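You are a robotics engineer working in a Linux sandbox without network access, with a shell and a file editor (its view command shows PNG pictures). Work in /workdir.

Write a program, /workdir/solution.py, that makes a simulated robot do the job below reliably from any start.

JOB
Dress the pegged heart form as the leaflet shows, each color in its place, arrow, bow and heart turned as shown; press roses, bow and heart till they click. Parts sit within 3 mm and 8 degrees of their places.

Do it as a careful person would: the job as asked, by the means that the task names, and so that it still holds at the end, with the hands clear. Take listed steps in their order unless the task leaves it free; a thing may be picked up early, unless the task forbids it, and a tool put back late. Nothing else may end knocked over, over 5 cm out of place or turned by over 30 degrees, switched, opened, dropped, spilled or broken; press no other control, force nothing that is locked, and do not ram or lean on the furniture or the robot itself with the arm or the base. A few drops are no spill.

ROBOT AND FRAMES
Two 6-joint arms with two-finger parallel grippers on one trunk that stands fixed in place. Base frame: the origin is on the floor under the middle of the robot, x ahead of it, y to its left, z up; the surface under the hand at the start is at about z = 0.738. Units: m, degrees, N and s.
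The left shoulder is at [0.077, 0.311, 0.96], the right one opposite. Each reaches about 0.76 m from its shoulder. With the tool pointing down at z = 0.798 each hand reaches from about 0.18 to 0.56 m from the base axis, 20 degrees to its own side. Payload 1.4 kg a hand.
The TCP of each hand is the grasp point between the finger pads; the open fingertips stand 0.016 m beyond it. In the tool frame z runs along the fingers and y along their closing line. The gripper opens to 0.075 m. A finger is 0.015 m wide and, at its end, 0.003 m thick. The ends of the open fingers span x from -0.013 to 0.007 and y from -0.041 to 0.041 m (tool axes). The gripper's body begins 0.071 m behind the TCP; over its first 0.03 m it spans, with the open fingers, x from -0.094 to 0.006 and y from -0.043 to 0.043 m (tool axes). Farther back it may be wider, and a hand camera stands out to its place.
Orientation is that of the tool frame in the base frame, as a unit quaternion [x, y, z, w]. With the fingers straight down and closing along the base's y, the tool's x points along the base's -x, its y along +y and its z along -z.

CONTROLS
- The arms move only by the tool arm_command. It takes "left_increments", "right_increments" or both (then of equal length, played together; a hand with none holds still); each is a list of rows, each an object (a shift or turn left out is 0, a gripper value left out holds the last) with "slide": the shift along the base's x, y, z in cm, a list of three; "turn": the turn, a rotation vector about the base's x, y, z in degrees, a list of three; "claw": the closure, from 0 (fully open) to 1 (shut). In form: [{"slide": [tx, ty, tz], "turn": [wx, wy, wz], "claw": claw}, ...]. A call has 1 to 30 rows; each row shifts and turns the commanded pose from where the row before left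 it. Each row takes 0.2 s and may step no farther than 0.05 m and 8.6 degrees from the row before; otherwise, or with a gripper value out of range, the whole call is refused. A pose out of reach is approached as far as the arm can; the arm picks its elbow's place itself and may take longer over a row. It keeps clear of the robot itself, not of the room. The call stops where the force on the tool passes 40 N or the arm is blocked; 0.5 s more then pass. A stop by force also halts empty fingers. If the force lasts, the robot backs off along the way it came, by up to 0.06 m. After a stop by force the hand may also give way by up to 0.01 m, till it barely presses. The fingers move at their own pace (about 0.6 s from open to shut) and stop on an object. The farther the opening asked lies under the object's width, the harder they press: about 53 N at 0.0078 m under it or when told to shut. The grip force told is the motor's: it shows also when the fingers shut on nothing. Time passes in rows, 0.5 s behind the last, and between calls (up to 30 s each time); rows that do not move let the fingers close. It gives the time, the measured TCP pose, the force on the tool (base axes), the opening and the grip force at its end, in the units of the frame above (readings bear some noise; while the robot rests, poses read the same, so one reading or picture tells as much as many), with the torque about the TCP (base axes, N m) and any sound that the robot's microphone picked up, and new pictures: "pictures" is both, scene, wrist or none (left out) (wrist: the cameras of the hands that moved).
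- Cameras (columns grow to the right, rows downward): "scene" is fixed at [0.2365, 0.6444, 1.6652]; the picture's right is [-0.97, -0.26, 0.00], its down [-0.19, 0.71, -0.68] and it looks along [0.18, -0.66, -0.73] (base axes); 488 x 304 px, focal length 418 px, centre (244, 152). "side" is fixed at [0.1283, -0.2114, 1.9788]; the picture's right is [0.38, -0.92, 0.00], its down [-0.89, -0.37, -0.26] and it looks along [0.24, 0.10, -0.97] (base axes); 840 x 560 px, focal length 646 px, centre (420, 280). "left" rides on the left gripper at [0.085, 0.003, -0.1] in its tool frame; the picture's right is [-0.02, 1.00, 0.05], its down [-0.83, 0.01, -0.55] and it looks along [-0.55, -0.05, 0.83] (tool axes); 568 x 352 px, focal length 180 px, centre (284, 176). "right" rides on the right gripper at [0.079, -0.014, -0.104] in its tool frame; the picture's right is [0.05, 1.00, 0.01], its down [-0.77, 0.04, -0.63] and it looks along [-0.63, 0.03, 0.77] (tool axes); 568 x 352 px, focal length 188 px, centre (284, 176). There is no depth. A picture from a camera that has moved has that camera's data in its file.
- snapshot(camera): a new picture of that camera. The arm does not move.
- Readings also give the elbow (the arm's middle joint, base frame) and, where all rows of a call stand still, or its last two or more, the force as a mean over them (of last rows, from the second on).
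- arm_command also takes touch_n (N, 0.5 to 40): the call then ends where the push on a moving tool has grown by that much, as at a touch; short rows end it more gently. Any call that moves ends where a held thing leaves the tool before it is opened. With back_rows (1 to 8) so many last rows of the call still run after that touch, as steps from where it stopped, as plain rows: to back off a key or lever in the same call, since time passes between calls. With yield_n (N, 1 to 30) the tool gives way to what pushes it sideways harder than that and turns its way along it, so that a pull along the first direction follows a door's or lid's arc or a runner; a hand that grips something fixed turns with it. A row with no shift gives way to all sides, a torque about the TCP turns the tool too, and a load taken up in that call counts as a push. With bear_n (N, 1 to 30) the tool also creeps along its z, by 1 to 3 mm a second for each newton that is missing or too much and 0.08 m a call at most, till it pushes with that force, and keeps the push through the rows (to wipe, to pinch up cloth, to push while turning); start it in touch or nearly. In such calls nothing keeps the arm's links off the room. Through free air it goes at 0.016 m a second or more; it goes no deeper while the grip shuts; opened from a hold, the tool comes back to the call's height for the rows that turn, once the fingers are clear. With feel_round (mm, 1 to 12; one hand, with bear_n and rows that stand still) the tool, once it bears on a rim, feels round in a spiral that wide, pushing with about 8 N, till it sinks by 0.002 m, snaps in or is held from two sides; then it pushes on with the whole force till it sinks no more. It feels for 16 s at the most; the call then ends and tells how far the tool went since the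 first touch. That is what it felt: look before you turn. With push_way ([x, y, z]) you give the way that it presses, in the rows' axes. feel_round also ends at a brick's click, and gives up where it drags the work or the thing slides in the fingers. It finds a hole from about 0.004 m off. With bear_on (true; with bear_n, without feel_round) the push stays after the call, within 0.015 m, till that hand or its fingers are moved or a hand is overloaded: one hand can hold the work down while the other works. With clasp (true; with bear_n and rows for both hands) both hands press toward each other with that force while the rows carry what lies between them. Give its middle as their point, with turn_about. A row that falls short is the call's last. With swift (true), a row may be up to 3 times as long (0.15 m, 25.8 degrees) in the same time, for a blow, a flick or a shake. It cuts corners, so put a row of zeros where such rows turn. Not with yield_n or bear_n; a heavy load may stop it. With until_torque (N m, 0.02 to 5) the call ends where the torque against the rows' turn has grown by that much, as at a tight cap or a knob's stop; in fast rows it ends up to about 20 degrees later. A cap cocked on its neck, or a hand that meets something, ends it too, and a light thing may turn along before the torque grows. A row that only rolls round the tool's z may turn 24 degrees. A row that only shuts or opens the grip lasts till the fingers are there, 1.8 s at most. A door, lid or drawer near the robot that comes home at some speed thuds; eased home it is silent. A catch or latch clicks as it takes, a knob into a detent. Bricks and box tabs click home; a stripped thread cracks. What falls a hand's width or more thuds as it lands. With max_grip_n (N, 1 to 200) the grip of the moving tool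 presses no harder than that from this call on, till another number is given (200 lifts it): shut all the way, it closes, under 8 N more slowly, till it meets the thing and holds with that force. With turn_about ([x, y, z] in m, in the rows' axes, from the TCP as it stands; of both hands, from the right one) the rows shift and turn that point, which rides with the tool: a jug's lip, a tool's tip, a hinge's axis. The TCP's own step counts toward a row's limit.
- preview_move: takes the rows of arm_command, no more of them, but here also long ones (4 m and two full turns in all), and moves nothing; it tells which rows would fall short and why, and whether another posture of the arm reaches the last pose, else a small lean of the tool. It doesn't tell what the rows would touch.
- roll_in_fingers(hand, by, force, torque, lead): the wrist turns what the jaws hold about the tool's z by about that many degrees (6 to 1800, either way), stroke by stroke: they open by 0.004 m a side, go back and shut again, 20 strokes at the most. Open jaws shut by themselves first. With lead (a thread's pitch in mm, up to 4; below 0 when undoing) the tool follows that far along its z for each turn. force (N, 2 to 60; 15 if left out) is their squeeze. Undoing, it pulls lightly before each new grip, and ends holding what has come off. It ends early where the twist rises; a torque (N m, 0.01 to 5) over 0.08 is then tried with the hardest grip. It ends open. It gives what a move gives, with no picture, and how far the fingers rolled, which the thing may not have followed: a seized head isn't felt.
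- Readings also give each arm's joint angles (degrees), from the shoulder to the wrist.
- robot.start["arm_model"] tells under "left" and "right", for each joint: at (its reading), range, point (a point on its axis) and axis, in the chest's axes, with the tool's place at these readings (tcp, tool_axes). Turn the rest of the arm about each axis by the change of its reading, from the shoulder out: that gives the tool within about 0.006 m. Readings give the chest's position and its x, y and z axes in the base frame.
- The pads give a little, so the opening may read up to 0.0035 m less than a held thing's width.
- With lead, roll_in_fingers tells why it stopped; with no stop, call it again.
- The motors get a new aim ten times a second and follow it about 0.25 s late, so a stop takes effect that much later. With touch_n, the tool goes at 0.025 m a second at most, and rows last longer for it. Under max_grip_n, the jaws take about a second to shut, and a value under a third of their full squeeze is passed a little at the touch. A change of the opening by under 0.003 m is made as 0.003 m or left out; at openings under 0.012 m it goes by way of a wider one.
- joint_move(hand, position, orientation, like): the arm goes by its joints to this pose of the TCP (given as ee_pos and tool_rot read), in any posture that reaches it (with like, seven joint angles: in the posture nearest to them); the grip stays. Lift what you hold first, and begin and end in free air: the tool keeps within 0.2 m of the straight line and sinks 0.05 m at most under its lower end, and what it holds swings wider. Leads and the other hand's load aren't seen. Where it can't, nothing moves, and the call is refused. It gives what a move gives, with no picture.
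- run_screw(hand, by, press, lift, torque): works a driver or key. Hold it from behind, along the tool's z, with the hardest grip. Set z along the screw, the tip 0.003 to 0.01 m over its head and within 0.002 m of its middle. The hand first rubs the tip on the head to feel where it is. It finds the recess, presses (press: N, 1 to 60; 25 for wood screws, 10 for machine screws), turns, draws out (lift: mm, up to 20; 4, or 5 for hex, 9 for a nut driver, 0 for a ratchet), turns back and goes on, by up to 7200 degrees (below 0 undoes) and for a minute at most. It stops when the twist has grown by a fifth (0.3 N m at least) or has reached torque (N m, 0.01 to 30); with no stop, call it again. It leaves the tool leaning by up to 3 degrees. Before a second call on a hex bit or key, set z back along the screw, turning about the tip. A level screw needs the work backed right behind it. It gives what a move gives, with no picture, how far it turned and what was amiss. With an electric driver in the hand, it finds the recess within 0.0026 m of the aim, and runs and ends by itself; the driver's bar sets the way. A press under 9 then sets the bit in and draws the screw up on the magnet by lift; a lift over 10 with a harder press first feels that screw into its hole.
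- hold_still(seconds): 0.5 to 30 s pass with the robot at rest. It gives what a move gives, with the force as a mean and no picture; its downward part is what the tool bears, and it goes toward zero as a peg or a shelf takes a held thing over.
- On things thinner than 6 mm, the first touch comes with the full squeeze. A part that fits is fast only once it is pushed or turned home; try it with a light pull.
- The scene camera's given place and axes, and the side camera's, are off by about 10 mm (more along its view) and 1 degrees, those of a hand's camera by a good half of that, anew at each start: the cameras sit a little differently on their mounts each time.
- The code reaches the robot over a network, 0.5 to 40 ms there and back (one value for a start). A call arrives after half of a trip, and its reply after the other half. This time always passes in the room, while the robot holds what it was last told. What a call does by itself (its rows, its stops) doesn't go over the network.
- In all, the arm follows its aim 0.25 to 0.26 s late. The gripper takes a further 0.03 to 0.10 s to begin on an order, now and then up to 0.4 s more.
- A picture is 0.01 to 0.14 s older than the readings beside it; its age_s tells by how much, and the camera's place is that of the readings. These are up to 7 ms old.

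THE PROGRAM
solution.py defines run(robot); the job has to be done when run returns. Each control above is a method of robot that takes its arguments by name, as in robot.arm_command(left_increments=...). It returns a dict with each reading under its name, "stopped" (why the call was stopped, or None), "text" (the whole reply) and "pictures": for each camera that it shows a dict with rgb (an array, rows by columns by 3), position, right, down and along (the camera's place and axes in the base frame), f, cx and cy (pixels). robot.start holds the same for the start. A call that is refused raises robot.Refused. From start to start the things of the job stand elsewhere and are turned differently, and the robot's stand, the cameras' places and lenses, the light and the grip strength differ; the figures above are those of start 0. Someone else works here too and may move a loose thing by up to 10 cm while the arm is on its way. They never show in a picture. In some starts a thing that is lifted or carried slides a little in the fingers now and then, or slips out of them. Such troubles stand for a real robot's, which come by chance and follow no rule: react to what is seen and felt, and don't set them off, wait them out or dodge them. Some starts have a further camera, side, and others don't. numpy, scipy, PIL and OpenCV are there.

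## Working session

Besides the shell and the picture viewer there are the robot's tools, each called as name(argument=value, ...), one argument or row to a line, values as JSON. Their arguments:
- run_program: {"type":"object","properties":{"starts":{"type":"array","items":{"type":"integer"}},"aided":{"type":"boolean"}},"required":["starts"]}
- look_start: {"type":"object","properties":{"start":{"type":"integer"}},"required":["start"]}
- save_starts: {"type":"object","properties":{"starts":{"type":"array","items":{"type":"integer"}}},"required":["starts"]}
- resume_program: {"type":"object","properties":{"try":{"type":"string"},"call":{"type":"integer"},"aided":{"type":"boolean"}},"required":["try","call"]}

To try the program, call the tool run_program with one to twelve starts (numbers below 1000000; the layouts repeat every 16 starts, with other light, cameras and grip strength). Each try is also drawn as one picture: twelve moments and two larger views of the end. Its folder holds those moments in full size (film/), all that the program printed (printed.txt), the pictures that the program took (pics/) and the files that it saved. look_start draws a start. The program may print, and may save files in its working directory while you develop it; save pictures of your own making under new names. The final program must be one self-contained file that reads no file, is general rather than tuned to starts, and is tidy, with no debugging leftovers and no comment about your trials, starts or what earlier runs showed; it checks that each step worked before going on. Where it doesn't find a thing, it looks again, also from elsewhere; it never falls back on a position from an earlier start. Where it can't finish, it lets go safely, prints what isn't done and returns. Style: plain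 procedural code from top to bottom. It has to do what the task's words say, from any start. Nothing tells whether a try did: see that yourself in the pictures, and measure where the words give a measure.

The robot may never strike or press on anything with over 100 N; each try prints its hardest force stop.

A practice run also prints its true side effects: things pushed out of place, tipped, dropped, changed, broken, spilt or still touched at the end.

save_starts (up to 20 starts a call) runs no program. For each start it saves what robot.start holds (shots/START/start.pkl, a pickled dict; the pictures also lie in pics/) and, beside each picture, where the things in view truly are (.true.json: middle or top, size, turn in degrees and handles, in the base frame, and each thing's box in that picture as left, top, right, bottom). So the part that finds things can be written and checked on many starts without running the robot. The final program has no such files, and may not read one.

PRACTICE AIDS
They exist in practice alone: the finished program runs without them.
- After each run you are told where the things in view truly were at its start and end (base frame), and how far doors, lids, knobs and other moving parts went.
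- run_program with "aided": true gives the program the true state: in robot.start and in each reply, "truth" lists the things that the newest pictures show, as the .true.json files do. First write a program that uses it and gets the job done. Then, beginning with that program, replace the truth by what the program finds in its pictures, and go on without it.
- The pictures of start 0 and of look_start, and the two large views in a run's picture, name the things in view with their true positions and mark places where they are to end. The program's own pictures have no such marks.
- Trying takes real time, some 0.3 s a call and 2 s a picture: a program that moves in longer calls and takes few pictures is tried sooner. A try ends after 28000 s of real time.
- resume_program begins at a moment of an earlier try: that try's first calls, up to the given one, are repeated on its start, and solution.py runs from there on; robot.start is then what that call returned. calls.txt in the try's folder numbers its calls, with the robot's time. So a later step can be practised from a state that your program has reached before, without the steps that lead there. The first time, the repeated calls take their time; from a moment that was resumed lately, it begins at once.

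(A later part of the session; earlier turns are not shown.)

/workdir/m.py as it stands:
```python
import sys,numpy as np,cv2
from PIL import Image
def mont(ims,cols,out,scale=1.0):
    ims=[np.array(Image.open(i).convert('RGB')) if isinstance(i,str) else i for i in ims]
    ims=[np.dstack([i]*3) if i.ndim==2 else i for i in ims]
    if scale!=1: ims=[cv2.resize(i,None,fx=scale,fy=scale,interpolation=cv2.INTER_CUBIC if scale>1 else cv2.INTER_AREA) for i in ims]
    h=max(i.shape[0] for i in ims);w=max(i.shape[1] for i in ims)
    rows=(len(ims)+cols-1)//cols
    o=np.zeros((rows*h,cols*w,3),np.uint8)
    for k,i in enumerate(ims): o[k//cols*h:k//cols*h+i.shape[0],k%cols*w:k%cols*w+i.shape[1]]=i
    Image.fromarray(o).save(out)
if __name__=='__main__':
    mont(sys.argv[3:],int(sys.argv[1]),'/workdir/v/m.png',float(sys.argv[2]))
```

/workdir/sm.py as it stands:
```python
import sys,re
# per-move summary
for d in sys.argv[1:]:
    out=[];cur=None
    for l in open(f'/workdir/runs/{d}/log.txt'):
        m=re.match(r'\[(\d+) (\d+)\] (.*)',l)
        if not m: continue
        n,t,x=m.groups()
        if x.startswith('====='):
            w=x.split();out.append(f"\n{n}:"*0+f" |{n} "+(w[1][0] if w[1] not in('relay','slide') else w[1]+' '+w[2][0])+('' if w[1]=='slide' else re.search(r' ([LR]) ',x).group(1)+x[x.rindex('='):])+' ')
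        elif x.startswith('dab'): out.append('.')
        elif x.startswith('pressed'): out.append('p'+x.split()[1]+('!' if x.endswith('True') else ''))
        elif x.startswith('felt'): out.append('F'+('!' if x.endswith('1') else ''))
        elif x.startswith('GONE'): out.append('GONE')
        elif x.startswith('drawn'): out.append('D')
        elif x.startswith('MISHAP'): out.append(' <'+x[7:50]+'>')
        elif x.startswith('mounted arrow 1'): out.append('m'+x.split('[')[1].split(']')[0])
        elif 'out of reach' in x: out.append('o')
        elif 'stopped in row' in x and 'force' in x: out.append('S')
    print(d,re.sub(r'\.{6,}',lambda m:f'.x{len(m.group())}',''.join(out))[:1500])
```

run_program(
  starts=[5000,5001,5002,5003,5004,5005,5006,5007],
)

```text
start 5000: the program ran to its end; ended at 3354 s after 1608 calls; force stops 1, the hardest at 68 N; side effects: none; picture: runs/038_start5000/film.png
truly, at the start (base frame, m): pegged heart form middle [0.491, 0.018, 0.767], turned -46.0 degrees; cupid arrow middle [0.651, -0.314, 0.763], turned 42.0 degrees; pop-on rose middle [0.325, 0.244, 0.771], turned 23.0 degrees; pop-on rose middle [0.586, 0.499, 0.762], turned 129.0 degrees; pop-on rose middle [0.191, 0.282, 0.771], turned -170.0 degrees; pop-on rose middle [0.24, 0.217, 0.771], turned -21.0 degrees; pop-on rose middle [0.308, 0.17, 0.771], turned -161.0 degrees; pop-on rose middle [0.267, 0.12, 0.771], turned -36.0 degrees; pop-on rose middle [0.437, 0.274, 0.771], turned 74.0 degrees; pop-on rose middle [0.332, 0.32, 0.771], turned -150.0 degrees; pop-on rose middle [0.322, 0.432, 0.762], turned -146.0 degrees; pop-on rose middle [0.496, 0.413, 0.762], turned -56.0 degrees; pop-on rose middle [0.255, 0.331, 0.771],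 turned -20.0 degrees; ribbon bow middle [0.661, -0.145, 0.761], turned -80.0 degrees; pop-on heart middle [0.473, -0.213, 0.76], turned -28.0 degrees; wreath project board middle [0.483, 0.021, 0.748], turned -60.0 degrees
truly, at the end (base frame, m): pegged heart form middle [0.498, 0.02, 0.767], turned -45.0 degrees; cupid arrow middle [0.521, 0.006, 0.783], turned -21.0 degrees; pop-on rose middle [0.584, -0.065, 0.792], turned -17.0 degrees; pop-on rose middle [0.413, 0.106, 0.792], turned 53.0 degrees; pop-on rose middle [0.412, -0.067, 0.792], turned 175.0 degrees; pop-on rose middle [0.411, -0.009, 0.792], turned -23.0 degrees; pop-on rose middle [0.647, 0.019, 0.792], turned 168.0 degrees; pop-on rose middle [0.469, -0.067, 0.792], turned -81.0 degrees; pop-on rose middle [0.498, 0.168, 0.792], turned 72.0 degrees; pop-on rose middle [0.548, 0.143, 0.792], turned -166.0 degrees; pop-on rose middle [0.527, -0.067, 0.792], turned -145.0 degrees; pop-on rose middle [0.621, 0.07, 0.792], turned -117.0 degrees; pop-on rose middle [0.444, 0.153, 0.792], turned 86.0 degrees; ribbon bow middle [0.559, 0.082, 0.781], turned -45.0 degrees; pop-on heart middle [0.508, -0.016, 0.783], turned 33.0 degrees
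Trying again: stopped in row 8 (right hand): the held thing left the tool; the commanded pose is now the measured one
Trying again: the heart does not go home
Trying again: the heart does not go home
Trying again: the heart sits askew in the fingers
Trying again: the heart has left the fingers
Trying again: no way to take the heart
Trying again: no way to take the heart
Trying again: no way to take the heart
Trying again: no way to take the heart
Trying again: no way to take the heart
Trying again: no way to take the heart
Not done: heart

start 5001: the program ran to its end; ended at 804 s after 406 calls; force stops 0; side effects: none; picture: runs/038_start5001/film.png
truly, at the start (base frame, m): pegged heart form middle [0.347, -0.33, 0.754], turned -99.0 degrees; cupid arrow middle [0.304, -0.731, 0.746], turned -29.0 degrees; pop-on rose middle [0.431, -0.038, 0.758], turned -77.0 degrees; pop-on rose middle [0.237, -0.109, 0.758], turned -124.0 degrees; pop-on rose middle [0.345, -0.123, 0.758], turned 39.0 degrees; pop-on rose middle [0.528, -0.129, 0.758], turned -122.0 degrees; pop-on rose middle [0.358, 0.118, 0.75], turned -83.0 degrees; pop-on rose middle [0.427, 0.05, 0.758], turned -6.0 degrees; pop-on rose middle [0.251, 0.032, 0.758], turned -141.0 degrees; pop-on rose middle [0.438, -0.155, 0.758], turned -157.0 degrees; pop-on rose middle [0.317, -0.046, 0.758], turned 70.0 degrees; pop-on rose middle [0.535, 0.01, 0.758], turned 45.0 degrees; pop-on rose middle [0.331, 0.051, 0.758], turned 96.0 degrees; ribbon bow middle [0.388, -0.537, 0.748], turned -118.0 degrees; pop-on heart middle [0.306, -0.573, 0.747], turned -85.0 degrees; wreath project board middle [0.348, -0.312, 0.735], turned -98.0 degrees
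truly, at the end (base frame, m): pegged heart form middle [0.345, -0.329, 0.754], turned -99.0 degrees; cupid arrow middle [0.348, -0.354, 0.769], turned -75.0 degrees; pop-on rose middle [0.328, -0.445, 0.778], turned -140.0 degrees; pop-on rose middle [0.228, -0.31, 0.778], turned -125.0 degrees; pop-on rose middle [0.365, -0.213, 0.778], turned 23.0 degrees; pop-on rose middle [0.43, -0.446, 0.778], turned -122.0 degrees; pop-on rose middle [0.273, -0.277, 0.778], turned -84.0 degrees; pop-on rose middle [0.462, -0.244, 0.778], turned -82.0 degrees; pop-on rose middle [0.261, -0.356, 0.778], turned 83.0 degrees; pop-on rose middle [0.293, -0.401, 0.778], turned 111.0 degrees; pop-on rose middle [0.47, -0.298, 0.778], turned -52.0 degrees; pop-on rose middle [0.419, -0.21, 0.778], turned -1.0 degrees; pop-on rose middle [0.455, -0.397, 0.778], turned 95.0 degrees; ribbon bow middle [0.427, -0.343, 0.767], turned -99.0 degrees; pop-on heart middle [0.351, -0.358, 0.778], turned -75.0 degrees; wreath project board middle [0.348, -0.312, 0.735], turned -98.0 degrees
The form is dressed.

start 5002: the program ran to its end; ended at 972 s after 457 calls; force stops 0; side effects: none; picture: runs/038_start5002/film.png
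truly, at the start (base frame, m): pegged heart form middle [0.374, -0.182, 0.758], turned -67.0 degrees; cupid arrow middle [0.349, -0.509, 0.754], turned -173.0 degrees; pop-on rose middle [0.537, 0.092, 0.753], turned 59.0 degrees; pop-on rose middle [0.52, 0.262, 0.753], turned -67.0 degrees; pop-on rose middle [0.342, 0.014, 0.762], turned 65.0 degrees; pop-on rose middle [0.456, 0.166, 0.762], turned -179.0 degrees; pop-on rose middle [0.425, 0.257, 0.753], turned 62.0 degrees; pop-on rose middle [0.301, 0.099, 0.762], turned -49.0 degrees; pop-on rose middle [0.387, 0.1, 0.762], turned -29.0 degrees; pop-on rose middle [0.182, -0.031, 0.762], turned -85.0 degrees; pop-on rose middle [0.231, 0.081, 0.762], turned -81.0 degrees; pop-on rose middle [0.285, 0.177, 0.762], turned -100.0 degrees; pop-on rose middle [0.269, 0.002, 0.762], turned 72.0 degrees; ribbon bow middle [0.441, -0.411, 0.752], turned -105.0 degrees; pop-on heart middle [0.326, -0.404, 0.751], turned -98.0 degrees; wreath project board middle [0.355, -0.192, 0.739], turned -85.0 degrees
truly, at the end (base frame, m): pegged heart form middle [0.373, -0.182, 0.758], turned -67.0 degrees; cupid arrow middle [0.388, -0.201, 0.773], turned -43.0 degrees; pop-on rose middle [0.267, -0.227, 0.781], turned 13.0 degrees; pop-on rose middle [0.329, -0.076, 0.781], turned -173.0 degrees; pop-on rose middle [0.418, -0.286, 0.781], turned 5.0 degrees; pop-on rose middle [0.425, -0.052, 0.781], turned 151.0 degrees; pop-on rose middle [0.287, -0.176, 0.781], turned -30.0 degrees; pop-on rose middle [0.502, -0.234, 0.781], turned -46.0 degrees; pop-on rose middle [0.317, -0.247, 0.781], turned -120.0 degrees; pop-on rose middle [0.372, -0.046, 0.781], turned -149.0 degrees; pop-on rose middle [0.367, -0.267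, 0.781], turned -129.0 degrees; pop-on rose middle [0.46, -0.092, 0.781], turned 136.0 degrees; pop-on rose middle [0.498, -0.181, 0.781], turned 87.0 degrees; ribbon bow middle [0.447, -0.147, 0.771], turned -68.0 degrees; pop-on heart middle [0.392, -0.203, 0.782], turned -43.0 degrees; wreath project board middle [0.355, -0.192, 0.739], turned -85.0 degrees
The form is dressed.

start 5003: the program ran to its end; ended at 1181 s after 544 calls; force stops 0; side effects: none; picture: runs/038_start5003/film.png
truly, at the start (base frame, m): pegged heart form middle [0.473, -0.129, 0.766], turned -80.0 degrees; cupid arrow middle [0.589, -0.517, 0.762], turned 165.0 degrees; pop-on rose middle [0.547, 0.093, 0.77], turned -20.0 degrees; pop-on rose middle [0.479, 0.168, 0.77], turned 84.0 degrees; pop-on rose middle [0.372, 0.082, 0.77], turned -87.0 degrees; pop-on rose middle [0.231, 0.131, 0.77], turned -127.0 degrees; pop-on rose middle [0.52, 0.263, 0.77], turned -143.0 degrees; pop-on rose middle [0.413, 0.159, 0.77], turned 78.0 degrees; pop-on rose middle [0.248, 0.276, 0.761], turned 119.0 degrees; pop-on rose middle [0.35, 0.003, 0.77], turned 1.0 degrees; pop-on rose middle [0.582, 0.2, 0.761], turned -102.0 degrees; pop-on rose middle [0.333, 0.245, 0.761], turned -80.0 degrees; pop-on rose middle [0.423, 0.246, 0.77], turned 46.0 degrees; ribbon bow middle [0.592, -0.347, 0.76], turned -96.0 degrees; pop-on heart middle [0.466, -0.412, 0.758], turned 4.0 degrees; wreath project board middle [0.471, -0.146, 0.747], turned -76.0 degrees
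truly, at the end (base frame, m): pegged heart form middle [0.443, -0.142, 0.766], turned -80.0 degrees; cupid arrow middle [0.454, -0.165, 0.781], turned -55.0 degrees; pop-on rose middle [0.324, -0.164, 0.79], turned -48.0 degrees; pop-on rose middle [0.422, -0.025, 0.79], turned 98.0 degrees; pop-on rose middle [0.465, -0.259, 0.79], turned -148.0 degrees; pop-on rose middle [0.371, -0.196, 0.79], turned 110.0 degrees; pop-on rose middle [0.526, -0.021, 0.79], turned -176.0 degrees; pop-on rose middle [0.563, -0.225, 0.79], turned 61.0 degrees; pop-on rose middle [0.356, -0.117, 0.79], turned -59.0 degrees; pop-on rose middle [0.57, -0.17, 0.79], turned 1.0 degrees; pop-on rose middle [0.552, -0.07, 0.79], turned -147.0 degrees; pop-on rose middle [0.417, -0.228, 0.79], turned -172.0 degrees; pop-on rose middle [0.473, -0.003, 0.79], turned 61.0 degrees; ribbon bow middle [0.525, -0.128, 0.78], turned -80.0 degrees; pop-on heart middle [0.458, -0.167, 0.79], turned -56.0 degrees
The form is dressed.

start 5004: the program ran to its end; ended at 1025 s after 496 calls; force stops 0; side effects: none; picture: runs/038_start5004/film.png
truly, at the start (base frame, m): pegged heart form middle [0.391, -0.303, 0.755], turned -97.0 degrees; cupid arrow middle [0.324, -0.658, 0.75], turned -9.0 degrees; pop-on rose middle [0.443, -0.123, 0.759], turned 24.0 degrees; pop-on rose middle [0.496, 0.004, 0.759], turned -156.0 degrees; pop-on rose middle [0.43, 0.154, 0.75], turned -2.0 degrees; pop-on rose middle [0.339, -0.025, 0.759], turned -148.0 degrees; pop-on rose middle [0.451, -0.048, 0.759], turned -149.0 degrees; pop-on rose middle [0.55, 0.109, 0.75], turned 136.0 degrees; pop-on rose middle [0.332, -0.08, 0.759], turned -98.0 degrees; pop-on rose middle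 [0.578, -0.016, 0.759], turned -106.0 degrees; pop-on rose middle [0.619, -0.094, 0.75], turned 130.0 degrees; pop-on rose middle [0.364, 0.06, 0.759], turned -15.0 degrees; pop-on rose middle [0.417, 0.019, 0.759], turned -22.0 degrees; ribbon bow middle [0.401, -0.525, 0.749], turned -123.0 degrees; pop-on heart middle [0.462, -0.593, 0.748], turned -16.0 degrees; wreath project board middle [0.384, -0.297, 0.736], turned -103.0 degrees
truly, at the end (base frame, m): pegged heart form middle [0.39, -0.302, 0.755], turned -97.0 degrees; cupid arrow middle [0.393, -0.327, 0.769], turned -73.0 degrees; pop-on rose middle [0.405, -0.19, 0.778], turned -20.0 degrees; pop-on rose middle [0.377, -0.415, 0.778], turned 144.0 degrees; pop-on rose middle [0.276, -0.288, 0.778], turned 89.0 degrees; pop-on rose middle [0.5, -0.216, 0.778], turned 105.0 degrees; pop-on rose middle [0.475, -0.412, 0.778], turned -164.0 degrees; pop-on rose middle [0.318, -0.255, 0.778], turned 59.0 degrees; pop-on rose middle [0.309, -0.331, 0.778], turned 172.0 degrees; pop-on rose middle [0.342, -0.373, 0.778], turned 167.0 degrees; pop-on rose middle [0.457, -0.185, 0.778], turned 98.0 degrees; pop-on rose middle [0.51, -0.268, 0.778], turned -135.0 degrees; pop-on rose middle [0.498, -0.364, 0.778], turned 39.0 degrees; ribbon bow middle [0.47, -0.313, 0.767], turned -97.0 degrees; pop-on heart middle [0.396, -0.33, 0.778], turned -73.0 degrees; wreath project board middle [0.384, -0.297, 0.736], turned -103.0 degrees
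The form is dressed.

start 5005: the program ran to its end; ended at 1855 s after 835 calls; force stops 0; side effects: none; picture: runs/038_start5005/film.png
truly, at the start (base frame, m): pegged heart form middle [0.301, -0.311, 0.759], turned -119.0 degrees; cupid arrow middle [0.231, -0.739, 0.746], turned -11.0 degrees; pop-on rose middle [0.402, 0.019, 0.763], turned -25.0 degrees; pop-on rose middle [0.455, -0.153, 0.763], turned -161.0 degrees; pop-on rose middle [0.359, 0.121, 0.755], turned 106.0 degrees; pop-on rose middle [0.279, 0.038, 0.763], turned 102.0 degrees; pop-on rose middle [0.523, 0.091, 0.755], turned -87.0 degrees; pop-on rose middle [0.354, -0.13, 0.763], turned 33.0 degrees; pop-on rose middle [0.381, -0.075, 0.763], turned -85.0 degrees; pop-on rose middle [0.289, -0.095, 0.763], turned -118.0 degrees; pop-on rose middle [0.463, -0.07, 0.763], turned 53.0 degrees; pop-on rose middle [0.296, -0.025, 0.763], turned 3.0 degrees; pop-on rose middle [0.229, -0.045, 0.763], turned 2.0 degrees; ribbon bow middle [0.327, -0.554, 0.753], turned -121.0 degrees; pop-on heart middle [0.139, -0.563, 0.752], turned 116.0 degrees; wreath project board middle [0.303, -0.326, 0.74], turned -101.0 degrees
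truly, at the end (base frame, m): pegged heart form middle [0.333, -0.307, 0.759], turned -121.0 degrees; cupid arrow middle [0.325, -0.332, 0.774], turned -97.0 degrees; pop-on rose middle [0.274, -0.405, 0.782], turned -146.0 degrees; pop-on rose middle [0.393, -0.21, 0.782], turned -177.0 degrees; pop-on rose middle [0.234, -0.247, 0.782], turned 134.0 degrees; pop-on rose middle [0.469, -0.274, 0.782], turned -30.0 degrees; pop-on rose middle [0.287, -0.234, 0.782], turned 147.0 degrees; pop-on rose middle [0.247, -0.3, 0.782], turned -69.0 degrees; pop-on rose middle [0.366, -0.443, 0.782], turned -125.0 degrees; pop-on rose middle [0.26, -0.353, 0.782], turned 122.0 degrees; pop-on rose middle [0.406, -0.409, 0.782], turned 53.0 degrees; pop-on rose middle [0.457, -0.325, 0.782], turned 20.0 degrees; pop-on rose middle [0.443, -0.227, 0.782], turned -105.0 degrees; ribbon bow middle [0.4, -0.354, 0.772], turned -122.0 degrees; pop-on heart middle [0.327, -0.336, 0.782], turned -98.0 degrees; wreath project board middle [0.303, -0.326, 0.74], turned -101.0 degrees
Trying again: the hand does not get to the arrow
The form is dressed.

start 5006: the program ran to its end; ended at 1021 s after 496 calls; force stops 0; side effects: none; picture: runs/038_start5006/film.png
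truly, at the start (base frame, m): pegged heart form middle [0.41, -0.126, 0.761], turned -90.0 degrees; cupid arrow middle [0.323, -0.493, 0.757], turned -14.0 degrees; pop-on rose middle [0.599, 0.079, 0.765], turned 141.0 degrees; pop-on rose middle [0.559, 0.014, 0.765], turned 18.0 degrees; pop-on rose middle [0.407, 0.114, 0.765], turned -35.0 degrees; pop-on rose middle [0.327, 0.146, 0.765], turned -137.0 degrees; pop-on rose middle [0.578, 0.255, 0.756], turned -14.0 degrees; pop-on rose middle [0.343, 0.245, 0.765], turned 89.0 degrees; pop-on rose middle [0.58, 0.168, 0.765], turned 160.0 degrees; pop-on rose middle [0.411, 0.281, 0.756], turned -78.0 degrees; pop-on rose middle [0.346, 0.061, 0.765], turned -157.0 degrees; pop-on rose middle [0.486, 0.269, 0.756], turned -105.0 degrees; pop-on rose middle [0.645, 0.229, 0.756], turned -93.0 degrees; ribbon bow middle [0.431, -0.386, 0.755], turned -118.0 degrees; pop-on heart middle [0.251, -0.53, 0.754], turned -127.0 degrees; wreath project board middle [0.396, -0.147, 0.742], turned -98.0 degrees
truly, at the end (base frame, m): pegged heart form middle [0.409, -0.125, 0.761], turned -90.0 degrees; cupid arrow middle [0.416, -0.149, 0.776], turned -66.0 degrees; pop-on rose middle [0.293, -0.125, 0.784], turned 95.0 degrees; pop-on rose middle [0.411, -0.01, 0.784], turned 38.0 degrees; pop-on rose middle [0.41, -0.24, 0.784], turned -81.0 degrees; pop-on rose middle [0.508, -0.225, 0.784], turned -168.0 degrees; pop-on rose middle [0.332, -0.163, 0.784], turned -57.0 degrees; pop-on rose middle [0.332, -0.086, 0.784], turned -47.0 degrees; pop-on rose middle [0.509, -0.026, 0.784], turned 130.0 degrees; pop-on rose middle [0.463, 0.001, 0.784], turned -90.0 degrees; pop-on rose middle [0.525, -0.175,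 0.784], turned -157.0 degrees; pop-on rose middle [0.526, -0.077, 0.784], turned -165.0 degrees; pop-on rose middle [0.37, -0.202, 0.784], turned -139.0 degrees; ribbon bow middle [0.491, -0.125, 0.774], turned -91.0 degrees; pop-on heart middle [0.419, -0.152, 0.784], turned -67.0 degrees
The form is dressed.

start 5007: the program ran to its end; ended at 884 s after 435 calls; force stops 0; side effects: none; picture: runs/038_start5007/film.png
truly, at the start (base frame, m): pegged heart form middle [0.471, -0.181, 0.772], turned -75.0 degrees; cupid arrow middle [0.527, -0.602, 0.767], turned 135.0 degrees; pop-on rose middle [0.403, 0.214, 0.768], turned -103.0 degrees; pop-on rose middle [0.282, 0.162, 0.776], turned 29.0 degrees; pop-on rose middle [0.394, 0.147, 0.776], turned -153.0 degrees; pop-on rose middle [0.547, 0.101, 0.776], turned -150.0 degrees; pop-on rose middle [0.5, 0.232, 0.768], turned -102.0 degrees; pop-on rose middle [0.537, 0.027, 0.776], turned -167.0 degrees; pop-on rose middle [0.349, -0.018, 0.776], turned 116.0 degrees; pop-on rose middle [0.405, 0.045, 0.776], turned 129.0 degrees; pop-on rose middle [0.465, 0.025, 0.776], turned 162.0 degrees; pop-on rose middle [0.438, 0.104, 0.776], turned 10.0 degrees; pop-on rose middle [0.343, 0.038, 0.776], turned 38.0 degrees; ribbon bow middle [0.558, -0.412, 0.766], turned -103.0 degrees; pop-on heart middle [0.436, -0.46, 0.765], turned -171.0 degrees; wreath project board middle [0.464, -0.2, 0.753], turned -83.0 degrees
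truly, at the end (base frame, m): pegged heart form middle [0.47, -0.181, 0.772], turned -75.0 degrees; cupid arrow middle [0.484, -0.205, 0.788], turned -50.0 degrees; pop-on rose middle [0.354, -0.213, 0.796], turned -146.0 degrees; pop-on rose middle [0.502, -0.296, 0.796], turned -43.0 degrees; pop-on rose middle [0.44, -0.066, 0.796], turned -153.0 degrees; pop-on rose middle [0.542, -0.054, 0.796], turned -165.0 degrees; pop-on rose middle [0.382, -0.164, 0.796], turned -178.0 degrees; pop-on rose middle [0.403, -0.241, 0.796], turned 165.0 degrees; pop-on rose middle [0.597, -0.254, 0.796], turned 70.0 degrees; pop-on rose middle [0.452, -0.269, 0.796], turned 105.0 degrees; pop-on rose middle [0.489, -0.041, 0.796], turned 115.0 degrees; pop-on rose middle [0.6, -0.199, 0.796], turned 20.0 degrees; pop-on rose middle [0.573, -0.101, 0.796], turned -15.0 degrees; ribbon bow middle [0.552, -0.159, 0.786], turned -74.0 degrees; pop-on heart middle [0.488, -0.207, 0.797], turned -50.0 degrees; wreath project board middle [0.465, -0.2, 0.753], turned -83.0 degrees
The form is dressed.
```

View /workdir/runs/038_start5000/film.png

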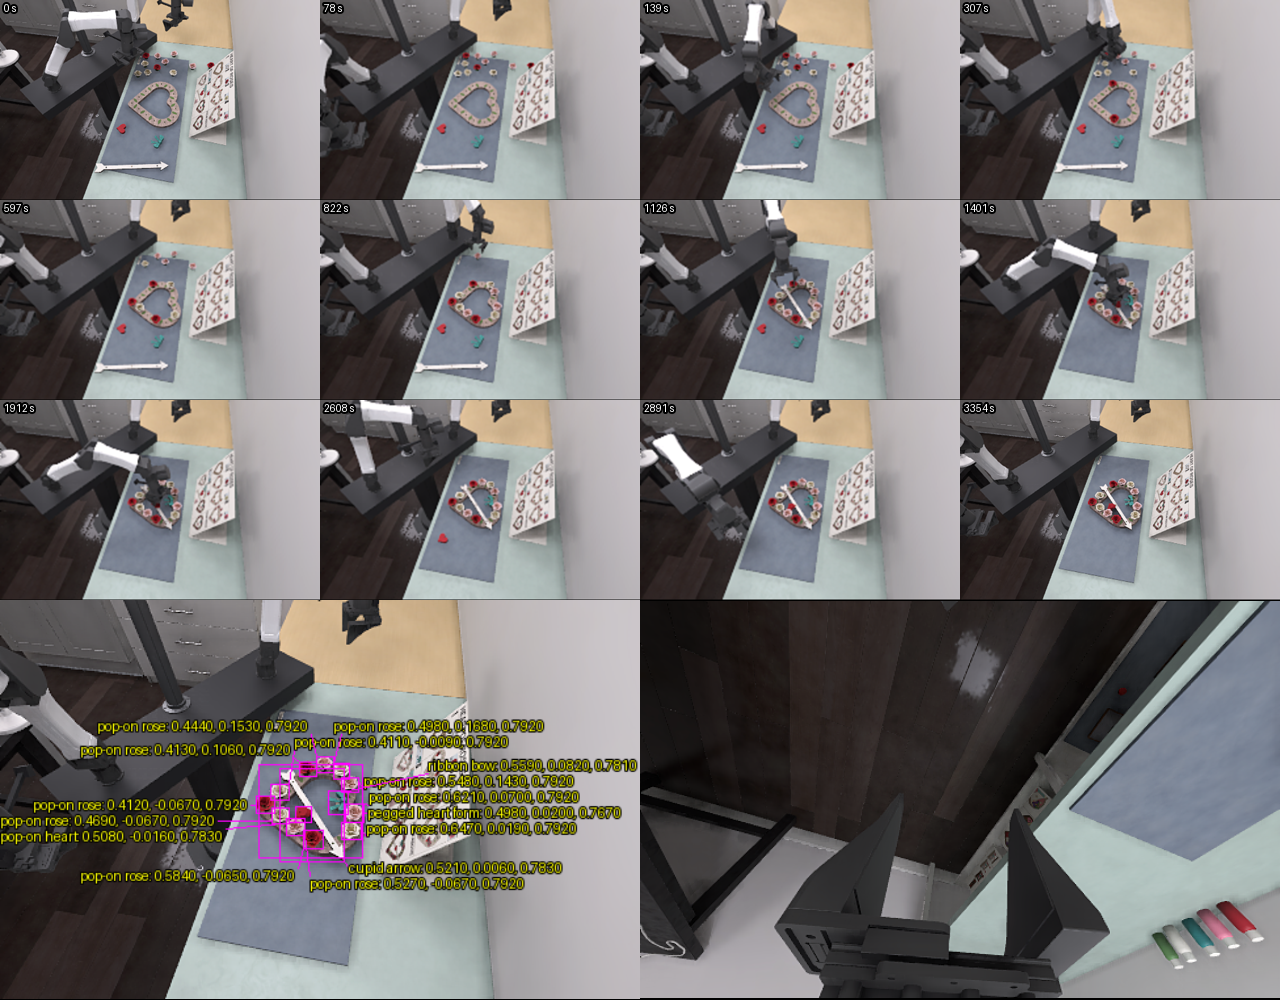

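```bash
cd /workdir && ls runs/038_start5000; ls runs/038_start5000/pics | wc -l; ls runs/038_start5000/pics | tail -8; grep -v "s arm_command$\|s joint_move$" runs/038_start5000/calls.txt | head -20 | cut -c1-200; cat runs/038_start5000/pics/$(ls runs/038_start5000/pics | grep json | sed -n 300p) | head -c 700; for d in runs/0[23]*_start*; do s=${d##*start}; if [ $((s%16)) = 8 ] && [ -f $d/log.txt ]; then python3 sm.py ${d#runs/} | grep -o "^[^ ]*\||[0-9]* [abh][RL].*" | tr '\n' ' ' | cut -c1-300; echo; fi; done
```

```text
calls.txt
film
film.png
pics
printed.txt
solution.py
946
953_right.json
953_right.png
954_right.json
954_right.png
993_right.json
993_right.png
994_right.json
994_right.png
{"position": [0.3328, 0.2991, 0.8506], "right": [0.3125, 0.9407, 0.1321], "down": [0.5433, -0.291, 0.7875], "along": [0.7793, -0.1744, -0.6019], "f": 158.1, "cx": 284.0, "cy": 176.0, "age_s": 0.033}020_start8 

021_start8 

023_start8 

027_start8 |373 aR=1.8 GONE |389 aR=1.4 Fm2.47 |413 bR=35.6  |413 relay bR=9.3 [33.03 19.04] 0.0  <the fingers did not close on the bow> |471 bR=35.0  |471 relay bR=10.8 [37.1  19.28] 0.0  <the fingers did not close on the bow> |533 bR=34.9  |533 relay bR=12.0 [33.46 14.11] 0.0  <the fingers did not

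029_start168 |385 aR=1.8 Fm3.01 |411 bR=34.9  |411 relay bR=14.0 [30.22 14.05] 0.0  <the fingers did not close on the bow>o |477 bR=38.3  |477 relay bR=20.5 [31.79 11.98] 0.0  |491 bL=3.9 .p12! |510 hR=1.3 .x16F..p12! 

030_start328 |346 aR=1.9 Fm2.85 |372 bR=35.7  |372 relay bR=15.1 [35.12 20.54] 0.0 GONE |388 bR=35.8  |388 relay bR=18.6 [32.92 16.27] 0.0 GONE |406 bR=38.4  |406 relay bR=20.6 [36.3  24.31] 0.0  |424 bL=4.1 .p19! |451 hR=1.3 ....p12! 

031_start1608 |340 aR=1.9 Fm1.85 |368 bR=35.3  |368 relay bR=14.1 [33.39 23.81] 0.0 GONE |384 bR=36.3  |384 relay bR=19.9 [36.48 20.2 ] 0.0  |400 bL=4.0 .....p12! |423 hR=1.3 .p38.p38.p38.p38...p38.p38...p38.p38...p38.F.p38.p38..p38.p38..p38.x21Fp38.p38.p38.p38.p38.x35p12.F.p38.p38.p12.x49p12F <the 

032_start1608 |345 aR=1.9 Fm2.03 |365 bR=35.8  |365 relay bR=15.3 [42.26 24.43] 0.0 GONE |381 bR=35.6  |381 relay bR=17.1 [35.52 24.48] 0.0 GONE |399 bR=35.6  |399 relay bR=19.5 [32.49 12.7 ] 0.0  |418 bL=4.0 .p12! |437 hR=1.3 .x16F.x28F.p12! 

034_start3016 |329 aR=1.9 Fm0.54 |350 bR=35.4  |350 relay bR=15.6 [32.93 13.94] 0.0 GONE |366 bR=37.0  |366 relay bR=19.9 [36.43 20.16] 0.0  |381 bL=4.1 ..p12! |400 hR=1.3 .x16p12! 

035_start3000 |428 aR=1.9 Fm1.62 |450 bR=35.9  |450 relay bR=19.5 [32.74 13.54] 0.0  |463 bL=3.8 .p12! |483 hR=1.3 .p12! 
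```

```bash
cd /workdir && cat > q96.py <<'E'
import glob,re,os
import numpy as np
rows=[]
for d in sorted(glob.glob('runs/0[23]*_start*')):
    if not os.path.exists(d+'/log.txt') or int(d[5:8])<28: continue
    L=open(d+'/log.txt').read().split('\n');on=False
    for l in L:
        if '=====' in l:
            on='===== heart' in l
            if on: cur=dict(d=d[5:],head=l.split('] ',2)[2],call=l.split()[0][1:],dabs=[],ev='');rows.append(cur)
        elif on:
            if '] dab ' in l: cur['dabs'].append([float(x) for x in re.findall(r'-?\d+\.\d*',l.split('dab')[1])])
            if 'felt' in l: cur['ev']+='F'
            if 'snap' in l and '!' not in cur['ev']: cur['ev']+='!'
for r in sorted(rows,key=lambda r:int(r['d'].split('start')[1])%16):
    if r['dabs']: print(int(r['d'].split('start')[1])%16,r['d'].replace('start',''),r['call'],re.sub(r' bank.*','',r['head']),len(r['dabs']),r['ev'],r['dabs'][-1][2:5],'z',round(np.median([x[4] for x in r['dabs']]),1))
E
python3 q96.py
```

```text
0 029_160 360 R tilt-0>-0 roll67>-62 w42 x-6 1 ! [-2.67, -0.3, -8.51] z -8.5
0 032_2000 417 R tilt5>5 roll69>-63 w42 x-6 12 ! [-2.26, -0.27, -7.54] z -0.7
0 035_3024 448 R tilt5>5 roll69>-64 w42 x-6 2 ! [-1.83, -0.19, -7.02] z -3.5
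0 036_4000 377 R tilt5>5 roll69>-64 w42 x-6 3 ! [-1.88, 0.83, -6.54] z 0.3
1 030_321 489 R tilt5>5 roll-68>-51 w46 x-6 1 ! [-2.64, -0.23, -9.01] z -9.0
1 031_1601 434 R tilt5>5 roll-69>-51 w46 x-7 1 ! [-2.68, -0.26, -9.17] z -9.2
1 034_3009 401 R tilt5>5 roll-67>-52 w46 x-7 10 ! [-2.68, 0.29, -6.68] z -0.3
1 037_4001 507 R tilt5>5 roll-68>-51 w46 x-7 4 ! [-2.86, 0.61, -6.0] z 1.0
2 029_162 389 R tilt5>5 roll-30>-48 w44 x-6 1 ! [-3.06, 0.15, -8.54] z -8.5
2 032_2002 413 R tilt5>5 roll-29>-48 w44 x-6 4 ! [-2.35, 1.41, -6.06] z 0.9
2 035_3026 390 R tilt5>5 roll-29>-48 w44 x-6 2 ! [-2.24, 0.51, -6.49] z -3.0
2 036_4002 481 R tilt5>5 roll-31>-48 w44 x-6 5 ! [-2.18, -0.52, -7.31] z -0.6
3 030_323 631 R tilt-0>0 roll48>-71 w45 x-6 1 ! [-2.16, -1.04, -9.22] z -9.2
3 032_1603 586 R tilt-0>-0 roll11>-69 w45 x-6 12 ! [-2.25, -1.11, -9.07] z -2.8
3 033_2003 474 R tilt-0>0 roll57>-70 w45 x-6 3 ! [-2.96, 0.08, -6.7] z -0.1
3 034_2003 520 R tilt0>0 roll34>-70 w44 x-6 1 ! [-2.59, -0.71, -6.71] z -6.7
3 035_3027 493 R tilt5>5 roll71>-72 w45 x-6 1 ! [-2.25, -0.77, -7.14] z -7.1
3 036_4003 492 R tilt-5>-5 roll61>-67 w45 x-6 3 ! [-2.01, -0.07, -6.11] z 0.1
4 029_164 520 R tilt-10>-10 roll19>-60 w41 x-6 1 ! [-2.35, -0.14, -8.0] z -8.0
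4 030_324 374 R tilt-10>-10 roll18>-60 w41 x-6 3 ! [-2.5, -0.08, -9.06] z -3.1
4 032_2004 372 R tilt-10>-10 roll19>-60 w41 x-6 3 ! [-3.4, 0.89, -6.18] z 0.1
4 032_324 424 R tilt-10>-10 roll18>-60 w41 x-6 1 ! [-1.68, -0.15, -6.61] z -6.6
4 035_3028 416 R tilt-10>-10 roll18>-60 w41 x-6 1 ! [-2.47, -0.01, -7.01] z -7.0
4 036_4004 444 R tilt-10>-10 roll18>-60 w41 x-6 14 ! [-2.92, 2.26, -5.71] z -0.1
5 029_165 387 R tilt5>5 roll-61>28 w43 x6 1 ! [-1.71, -0.65, -7.38] z -7.4
5 032_2005 390 R tilt5>5 roll-61>28 w43 x6 1 ! [-2.45, -1.05, -5.33] z -5.3
5 035_3029 387 R tilt5>5 roll-62>28 w43 x6 6 ! [-3.2, -1.36, -6.37] z 0.3
5 036_4005 393 R tilt5>5 roll-61>29 w43 x6 1 ! [-2.16, -0.75, -5.99] z -6.0
6 030_326 386 R tilt10>10 roll12>-58 w47 x-7 1 ! [-2.12, -1.11, -9.15] z -9.2
6 031_1606 714 R tilt10>10 roll15>-58 w47 x-7 17 F! [-1.72, -1.41, -7.08] z -5.4
6 033_1606 419 R tilt10>10 roll12>-74 w47 x-7 25 F! [-0.7, -1.21, -6.17] z -2.4
6 033_2006 433 R tilt10>10 roll13>-75 w47 x-7 4 ! [-1.35, -1.69, -8.19] z -1.0
6 033_2022 470 R tilt10>10 roll13>-75 w47 x-7 7 ! [-1.97, -1.26, -6.25] z -0.2
6 034_3014 477 R tilt10>10 roll13>-75 w47 x-7 2 ! [-1.75, -0.65, -7.5] z -4.0
6 036_4006 398 R tilt10>10 roll13>-76 w47 x-7 1 ! [-1.92, -0.37, -7.45] z -7.4
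7 029_167 395 R tilt5>5 roll75>-43 w45 x-6 2 ! [-0.8, -0.25, -9.44] z -6.2
7 031_1607 406 R tilt5>5 roll77>-43 w45 x-6 7 ! [-3.25, -0.21, -9.52] z -2.9
7 035_3031 463 R tilt5>5 roll75>-43 w45 x-6 9 ! [-1.77, -1.0, -9.64] z -2.8
7 036_4007 444 R tilt5>5 roll80>-43 w45 x-6 13 ! [-1.57, -1.06, -7.67] z -1.5
8 029_168 510 R tilt25>25 roll-23>-40 w45 x-6 18 F! [-1.66, -1.07, -8.35] z -4.1
8 030_328 451 R tilt25>25 roll-23>-40 w45 x-6 4 ! [-0.6, -1.47, -7.05] z -2.8
8 031_1608 423 R tilt25>25 roll-23>-38 w45 x-6 136 FFFF [1.34, -0.46, -10.77] z -11.1
8 031_1608 797 R tilt20>20 roll-24>-38 w45 x-6 4 ! [-1.35, -0.51, -11.12] z -5.2
8 032_1608 437 R tilt25>25 roll-23>-39 w45 x-6 45 FF! [-1.68, -0.93, -7.06] z -2.2
8 034_3016 400 R tilt25>25 roll-23>-39 w45 x-6 16 ! [0.08, -1.43, -9.06] z -2.1
8 035_3000 483 R tilt25>25 roll-29>-39 w45 x-6 1 ! [-1.81, -0.76, -6.74] z -6.7
9 030_329 384 R tilt-0>-0 roll-17>-40 w43 x-6 1 ! [-2.44, 0.16, -8.73] z -8.7
9 032_2009 437 R tilt5>5 roll-17>-42 w43 x-6 8 ! [-2.33, -0.67, -7.51] z -1.1
9 035_3033 613 R tilt5>5 roll-18>-45 w44 x-6 8 ! [-2.5, 0.2, -7.54] z -0.6
9 036_4009 429 R tilt5>5 roll-18>-45 w43 x-6 5 ! [-3.08, 0.3, -5.1] z 1.0
10 030_330 584 R tilt-0>-0 roll-50>-37 w42 x-6 5 ! [-3.56, -0.7, -8.1] z -1.7
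10 031_1610 537 R tilt-0>-0 roll-50>-43 w42 x-6 1 ! [-2.74, -0.34, -8.21] z -8.2
10 033_1610 591 R tilt-0>-0 roll-50>-36 w42 x-6 1 ! [-3.2, -0.79, -6.7] z -6.7
10 033_2010 585 R tilt-0>-0 roll-48>-36 w42 x-6 5 ! [-2.54, -0.32, -6.34] z -0.2
10 034_2010 613 R tilt-0>-0 roll-50>-36 w42 x-6 6 ! [-2.82, -1.38, -6.9] z -0.8
10 035_1610 544 R tilt-0>-0 roll-50>-30 w42 x-6 7 ! [-2.39, -1.18, -6.37] z -0.3
10 035_3002 453 R tilt-0>-0 roll-50>-31 w42 x-6 5 ! [-2.07, -0.08, -6.0] z 0.4
10 035_3018 444 R tilt-0>-0 roll-51>-30 w42 x-6 5 ! [-3.24, 0.14, -5.94] z 0.5
11 030_331 549 R tilt5>5 roll39>-47 w44 x-6 7 ! [-1.9, -0.96, -11.0] z -5.1
11 031_1611 584 R tilt10>10 roll39>-53 w44 x-6 4 ! [-1.07, -0.09, -10.19] z -2.9
11 032_2011 831 R tilt10>10 roll40>-53 w44 x-6 13 ! [-1.3, -1.1, -8.04] z -1.4
11 033_2011 531 R tilt5>5 roll38>-52 w44 x-6 5 ! [-2.25, -1.28, -8.06] z -0.9
11 033_2027 531 R tilt5>5 roll38>-45 w44 x-6 9 ! [-1.19, -0.4, -9.47] z -2.6
11 034_2011 497 R tilt5>5 roll38>-51 w44 x-6 5 ! [-1.81, -0.4, -7.85] z -0.8
11 036_4011 543 R tilt5>5 roll38>-51 w44 x-6 32 F! [-1.75, -1.9, -6.85] z -2.2
12 030_332 547 R tilt10>10 roll40>-46 w42 x-6 16 ! [-1.02, -1.7, -11.56] z -5.6
12 031_1612 478 R tilt10>10 roll39>-47 w42 x-6 7 ! [-0.6, -0.98, -11.61] z -5.7
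12 034_2012 467 R tilt10>10 roll40>-46 w42 x-6 3 ! [-1.84, 0.49, -6.91] z -0.9
12 034_3020 462 R tilt10>10 roll40>-46 w42 x-6 5 ! [-2.19, 1.06, -7.13] z -0.9
13 030_333 585 R tilt-0>-0 roll29>101 w42 x-6 10 ! [-3.4, -0.72, -7.98] z -1.7
13 031_1613 545 R tilt-0>-0 roll30>101 w42 x-6 8 ! [-3.25, -0.49, -7.15] z -2.7
13 033_2013 595 R tilt-0>-0 roll30>99 w42 x-6 12 ! [-2.81, -0.47, -2.85] z 1.1
13 034_2013 572 R tilt-0>-0 roll30>100 w42 x-6 5 ! [-2.48, -1.15, -2.87] z 0.9
13 035_3037 724 R tilt-0>-0 roll30>104 w42 x-6 12 ! [-2.64, -0.49, -2.31] z 0.9
13 036_4013 564 R tilt-0>-0 roll30>100 w42 x-6 22 F! [-2.44, 0.27, -4.5] z -0.0
14 031_1614 375 R tilt-0>-0 roll-54>-66 w42 x-6 3 ! [-2.3, -1.18, -10.35] z -3.7
14 032_334 392 R tilt-0>-0 roll-53>-67 w42 x-6 1 ! [-2.03, -0.41, -6.8] z -6.8
14 034_3022 350 R tilt-0>-0 roll-55>-66 w42 x-6 5 ! [-3.19, -0.5, -7.26] z -0.7
15 030_335 412 R tilt5>5 roll-34>45 w44 x6 1 ! [-2.62, -0.92, -8.73] z -8.7
15 031_1615 373 R tilt5>5 roll-35>45 w44 x6 1 ! [-2.23, -0.56, -8.88] z -8.9
15 034_3007 395 R tilt5>5 roll-34>46 w44 x6 1 ! [-2.57, -1.06, -6.22] z -6.2
15 036_4015 390 R tilt5>5 roll-34>45 w44 x6 1 ! [-2.02, -1.06, -5.78] z -5.8
```

```bash
cd /workdir && cat src/50_parts.py
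```

```text
# ---------------------------------------------------------------- finding the parts

FLAT = np.array([8 * MM, 8 * MM, 0.3 * MM, 0.1 * DEG, 0.1 * DEG, 10 * DEG])
LYING = {"rose": FLAT, "heart": FLAT, "bow": FLAT, "arrow": FLAT + [0, 0, 0.5 * MM, 0, 0.3 * DEG, 0]}
LEVERS = {"rose": 0.0, "heart": 0.02, "bow": 0.02, "arrow": 0.116}    # how far out a part's heading matters


def pieces_of(world, kind):
    return [(name, corners * world["scale"] * MM) for name, corners in SHAPES[kind]]


def middle_of(world, name, pose):
    return carry(pose, np.vstack([corners for _, corners in pieces_of(world, name.split()[-1])]).mean(0))


def in_hand(view):
    """The view as seen from the tool frame."""
    return dict(view, camera=inv(view["tool"]) @ view["camera"])


def outline_of(view, pieces, pose, kind):
    """A part's outline; that of a bloom counts for little, as its petals are uneven."""
    return [(name, points, normals * (0.15 if (kind, name) == ("rose", "pale") else 1))
            for name, points, normals in silhouette(view, pieces, pose)]


def fit_part(world, kind, pose, views, spread, reaches, pivot=None):
    """Lays a part's outline on pictures. Gives its pose, and the share of the outline that fits."""
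    pieces = pieces_of(world, kind)
    pose, _, fitting, tried = fit_edges(views, lambda view, placed: outline_of(view, pieces, placed, kind), pose,
                                        pose if pivot is None else pivot, spread, reaches)
    return pose, fitting / tried


def best_fit(fits):
    return max(fits, key=lambda fit: fit[1])


def overlay(world, view, name, pose, reach):
    """Slides a part's colours over a picture. Gives the best shift (pixels), the area that agrees there less that
    which doesn't, the area in view, and the whole area."""
    eye = view["camera"][:3, 3]
    pieces = [({"dark green": 2, "dark": 3}.get(edge, 1), carry(pose, corners))
              for edge, corners in pieces_of(world, name.split()[-1])]
    pixels = np.clip(project(view, np.vstack([corners for _, corners in pieces])), -100, 800)
    low, size = np.floor(pixels.min(0)), np.int32(np.ptp(pixels, axis=0)) + 2
    labels = np.zeros(size[::-1], np.uint8)
    for label, corners in sorted(pieces, key=lambda piece: (piece[0] == 3, -norm(piece[1].mean(0) - eye))):
        hull = cv2.convexHull(np.int32(np.round(np.clip(project(view, corners) - low, -2000, 2000) * 8)))
        cv2.fillConvexPoly(labels, hull, label, shift=3)
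    way = middle_of(world, name, pose) - eye
    reach = int(np.ceil(reach * view["f"] / norm(way)))
    window = np.dstack(np.meshgrid(*(np.arange(-reach, length + reach) for length in size))) + low
    free = sample(view["free"], window)
    colour, socket, ground = (material(view, shown, window) for shown in (MATERIALS[name], "socket", "ground"))
    if name in ("pink rose", "cream rose"):    # in the shade, petals look like the form's band
        band = sample(np.float32(cover(view, [carry(world["form"], BAND * world["scale"] * MM)], 6)), window)
        colour = np.maximum(colour, material(view, "warm", window) * (1 - 0.55 * band))
    gains = sum(cv2.matchTemplate(agreement * free, np.float32(labels == label), cv2.TM_CCORR)
                for label, agreement in ((1, 2 * colour - 1 - socket), (2, 3 * socket - ground), (3, 6 - 16 * colour)))
    areas = np.array([gains.max(), free[reach:-reach, reach:-reach][labels > 0].sum(), (labels > 0).sum()])
    shift = np.argwhere(gains >= areas[0] - 0.02 * areas[1]).mean(0)[::-1] - reach
    return shift, *(areas * (way @ view["camera"][:3, 2]) ** 3 / norm(way) / view["f"] ** 2)


def fit_colours(world, name, pose, views, reach, ways=np.diag([0.05, 0.05, 0])):
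    """Shifts a part along three ways, each as long as it is likely, till its colours lie on the pictures.

    Gives its pose, how well they agree (from -1 to 1), and the mean area by which they do."""
    middle, matches = middle_of(world, name, pose), []
    for view in views:
        shift, gain, seen, whole = overlay(world, view, name, pose, reach)
        if seen > 0.2 * whole > 0:
            matches.append((view, project(view, middle) + shift, gain, seen))
    if not matches:
        return pose, -1.0, 0.0

    def misses(x):
        return np.concatenate([(project(view, middle + x @ ways) - pixel) * max(gain / seen, 0.1)
                               for view, pixel, gain, seen in matches])
    change = robust_step(misses, np.zeros(3), np.ones(3), 1.0)[0]
    gain, seen = np.mean([match[2:] for match in matches], 0)
    return frame(pose[:3, 3] + change @ ways, pose[:3, :3]), gain / seen, gain


def lacks_socket(world, views, pose):
    """Whether pictures from the side show no socket under a bloom, so that the rose can't be lying so."""
    socket, bloom = (carry(pose, corners) for _, corners in pieces_of(world, "rose"))
    views = [view for view in views if abs(unit(view["camera"][:3, 3] - pose[:3, 3]) @ pose[:3, 2]) < 0.66]
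    due = sum((view["free"] * cover(view, [socket]) * ~cover(view, [bloom, bloom - 4 * MM * pose[:3, 2]])).sum()
              for view in views)
    shown = sum((view["free"] * cover(view, [socket], 3) * material(view, "socket")).sum() for view in views)
    return shown < 0.1 * due - 10


def hidden_by(world, view, parts, margin=2):
    """The view with these parts masked out."""
    pieces = [carry(part["pose"], corners) for part in parts for _, corners in pieces_of(world, part["kind"])]
    return dict(view, free=view["free"] * ~cover(view, pieces, margin))


def ends_of(world, part, pose):
    return carry(pose, np.array([[-1, 0, 0], [1, 0, 0]]) * LEVERS[part["kind"]] * world["scale"])


def unhidden(world, view, part):
    """The view without the parts that stand in front of this one, or that look like it."""
    def distance(each):
        return norm(each["pose"][:2, 3] - view["camera"][:2, 3])
    return hidden_by(world, view, [each for each in world["parts"] if each is not part and each["kind"] != "arrow" and (
        distance(each) < distance(part) or MATERIALS[each["name"]] == MATERIALS[part["name"]])], 1)


def fit_work(world, view, pose, pivot):
    """Lays the form, with its bare pegs and the parts that are on it, on a picture."""
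    mounted, size = [part for part in world["parts"] if "place" in part], world["scale"] * MM
    pieces = [("dark green", layers(circle(PEG_RADIUS - 0.1, peg, 10), 0, 8.2) * size) for peg in PEGS]
    pieces += [("bloom" if (part["kind"], name) == ("rose", "pale") else name, carry(part["place"], corners))
               for part in mounted for name, corners in pieces_of(world, part["kind"])]

    def edges(view, placed):
        free = np.float32(~cover(view, [carry(placed, corners) for _, corners in pieces], 3))
        outlines = [outline for outline in silhouette(view, pieces, placed, 3.0) if outline[0] != "bloom"]
        for name, points, normals in form_outline(view, placed, world["scale"]):
            seen = sample(free, project(view, carry(placed, points))[:, None])[:, 0] > 0.9
            outlines.append((name, points[seen], normals[seen]))
        return outlines
    view = hidden_by(world, view, [part for part in world["parts"] if "place" not in part], 4)
    pose, _, fitting, tried = fit_edges([view], edges, pose, pivot, np.repeat([4 * MM, 0.7 * DEG], 3), (7, 4, 2, 1.5))
    return pose, fitting / max(tried, 50)
```

```bash
cd /workdir && awk '$2>1250 && $2<1420' runs/038_start5000/calls.txt | sed -n '1p;$p'; ls runs/038_start5000/pics | grep png | sort -n | awk -F_ '$1>600' | tr '\n' ' ' | sed 's/_right.png/r/g;s/_left.png/l/g' | cut -c1-1500
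```

```text
556 1250.3 s arm_command
643 1419.1 s arm_command
601r 604r 607r 611l 614l 616l 618l 620l 622l 624l 626l 628l 630l 632l 634l 636l 640r 642r 644r 646r 648r 650r 652r 654r 657r 659r 661r 662r 663r 665r 668r 669r 692r 693r 734r 735r 786r 787r 856r 859r 863r 865r 869l 871l 873l 875l 877l 879l 881l 883l 885l 888l 890l 892l 894l 896l 900r 902r 904r 906r 908r 910r 912r 914r 916r 917r 918r 920r 923r 924r 953r 954r 993r 994r 1047r 1048r 1108r 1111r 1115r 1117r 1121l 1123l 1125l 1127l 1129l 1131l 1133l 1135l 1137l 1140l 1142l 1144l 1146l 1148l 1152r 1154r 1156r 1158r 1160r 1162r 1164r 1166r 1168r 1170r 1171r 1172r 1174r 1177r 1181r 1183r 1184r 1185r 1187r 1190r 1191r 1218r 1219r 1222r 1226r 1228r 1232l 1234l 1236l 1238l 1240l 1242l 1244l 1246l 1248l 1250l 1252l 1254l 1256l 1260r 1262r 1264r 1266r 1268r 1270r 1272r 1274r 1276r 1278r 1281r 1282r 1283r 1285r 1288r 1289r 1316r 1317r 1331r 1332r 1383r 1385r 1389l 1391l 1393l 1395l 1397l 1399l 1401l 1403l 1405l 1407l 1409l 1411l 1413l 1417r 1420r 1422r 1424r 1426r 1428r 1430r 1432r 1434r 1438l 1440l 1442l 1444l 1446l 1448l 1450l 1452l 1454l 1456l 1458l 1460l 1464r 1466r 1468r 1470r 1472r 1474r 1476r 1478r 1480r 1482r 1486l 1488l 1490l 1492l 1494l 1496l 1498l 1500l 1502l 1504l 1506l 1509l 1511l 1513l 1517r 1519r 1521r 1523r 1525r 1527r 1529r 1531r 1533r 1535r 1539l 1541l 1543l 1545l 1547l 1549l 1551l 1553l 1555l 1557l 1559l 1561l 1563l 1567r 1569r 1571r 1573r 1575r 1577r 1579r 1581r 1585l 1587l 1589l 1591l 1593l 1595l 1597l 1599l 1602l 1604l 1606l 1608l 1612r 1614r 1616r 1618r 1620r 1622r 16
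```

```bash
cd /workdir && cat > q97.py <<'E'
import sys,glob,cv2
from m import mont
d=sys.argv[1];ims=[]
for i in sys.argv[2:]:
    f=glob.glob(f'runs/{d}/pics/{int(i):03d}_*.png')[0]
    im=cv2.imread(f)[::-1,::-1][110:300,160:410];im=cv2.resize(im,None,fx=1.6,fy=1.6,interpolation=cv2.INTER_CUBIC);cv2.putText(im,i,(5,20),0,.6,(255,255,0));ims.append(im)
mont(ims,min(4,len(ims)),'v/m.png')
E
ls runs/038_start5000/pics | grep png | sort -n | awk -F_ '$1>500 && $1<602' | tr '\n' ' ' | sed 's/_right.png/r/g;s/_left.png/l/g'; rm -f v/m.png; python3 q97.py 038_start5000 663 669 692 734 786 856 924 953 1047 1218 1331 1383
```

```text
502r 507l 509l 513r 516r 519r 521r 523r 527l 529l 534r 537r 539r 541r 543r 547l 549l 554r 555r 556r 559r 562r 567r 571l 572l 573l 575l 579l 580l 591l 595r 596r 597r 601r 
```

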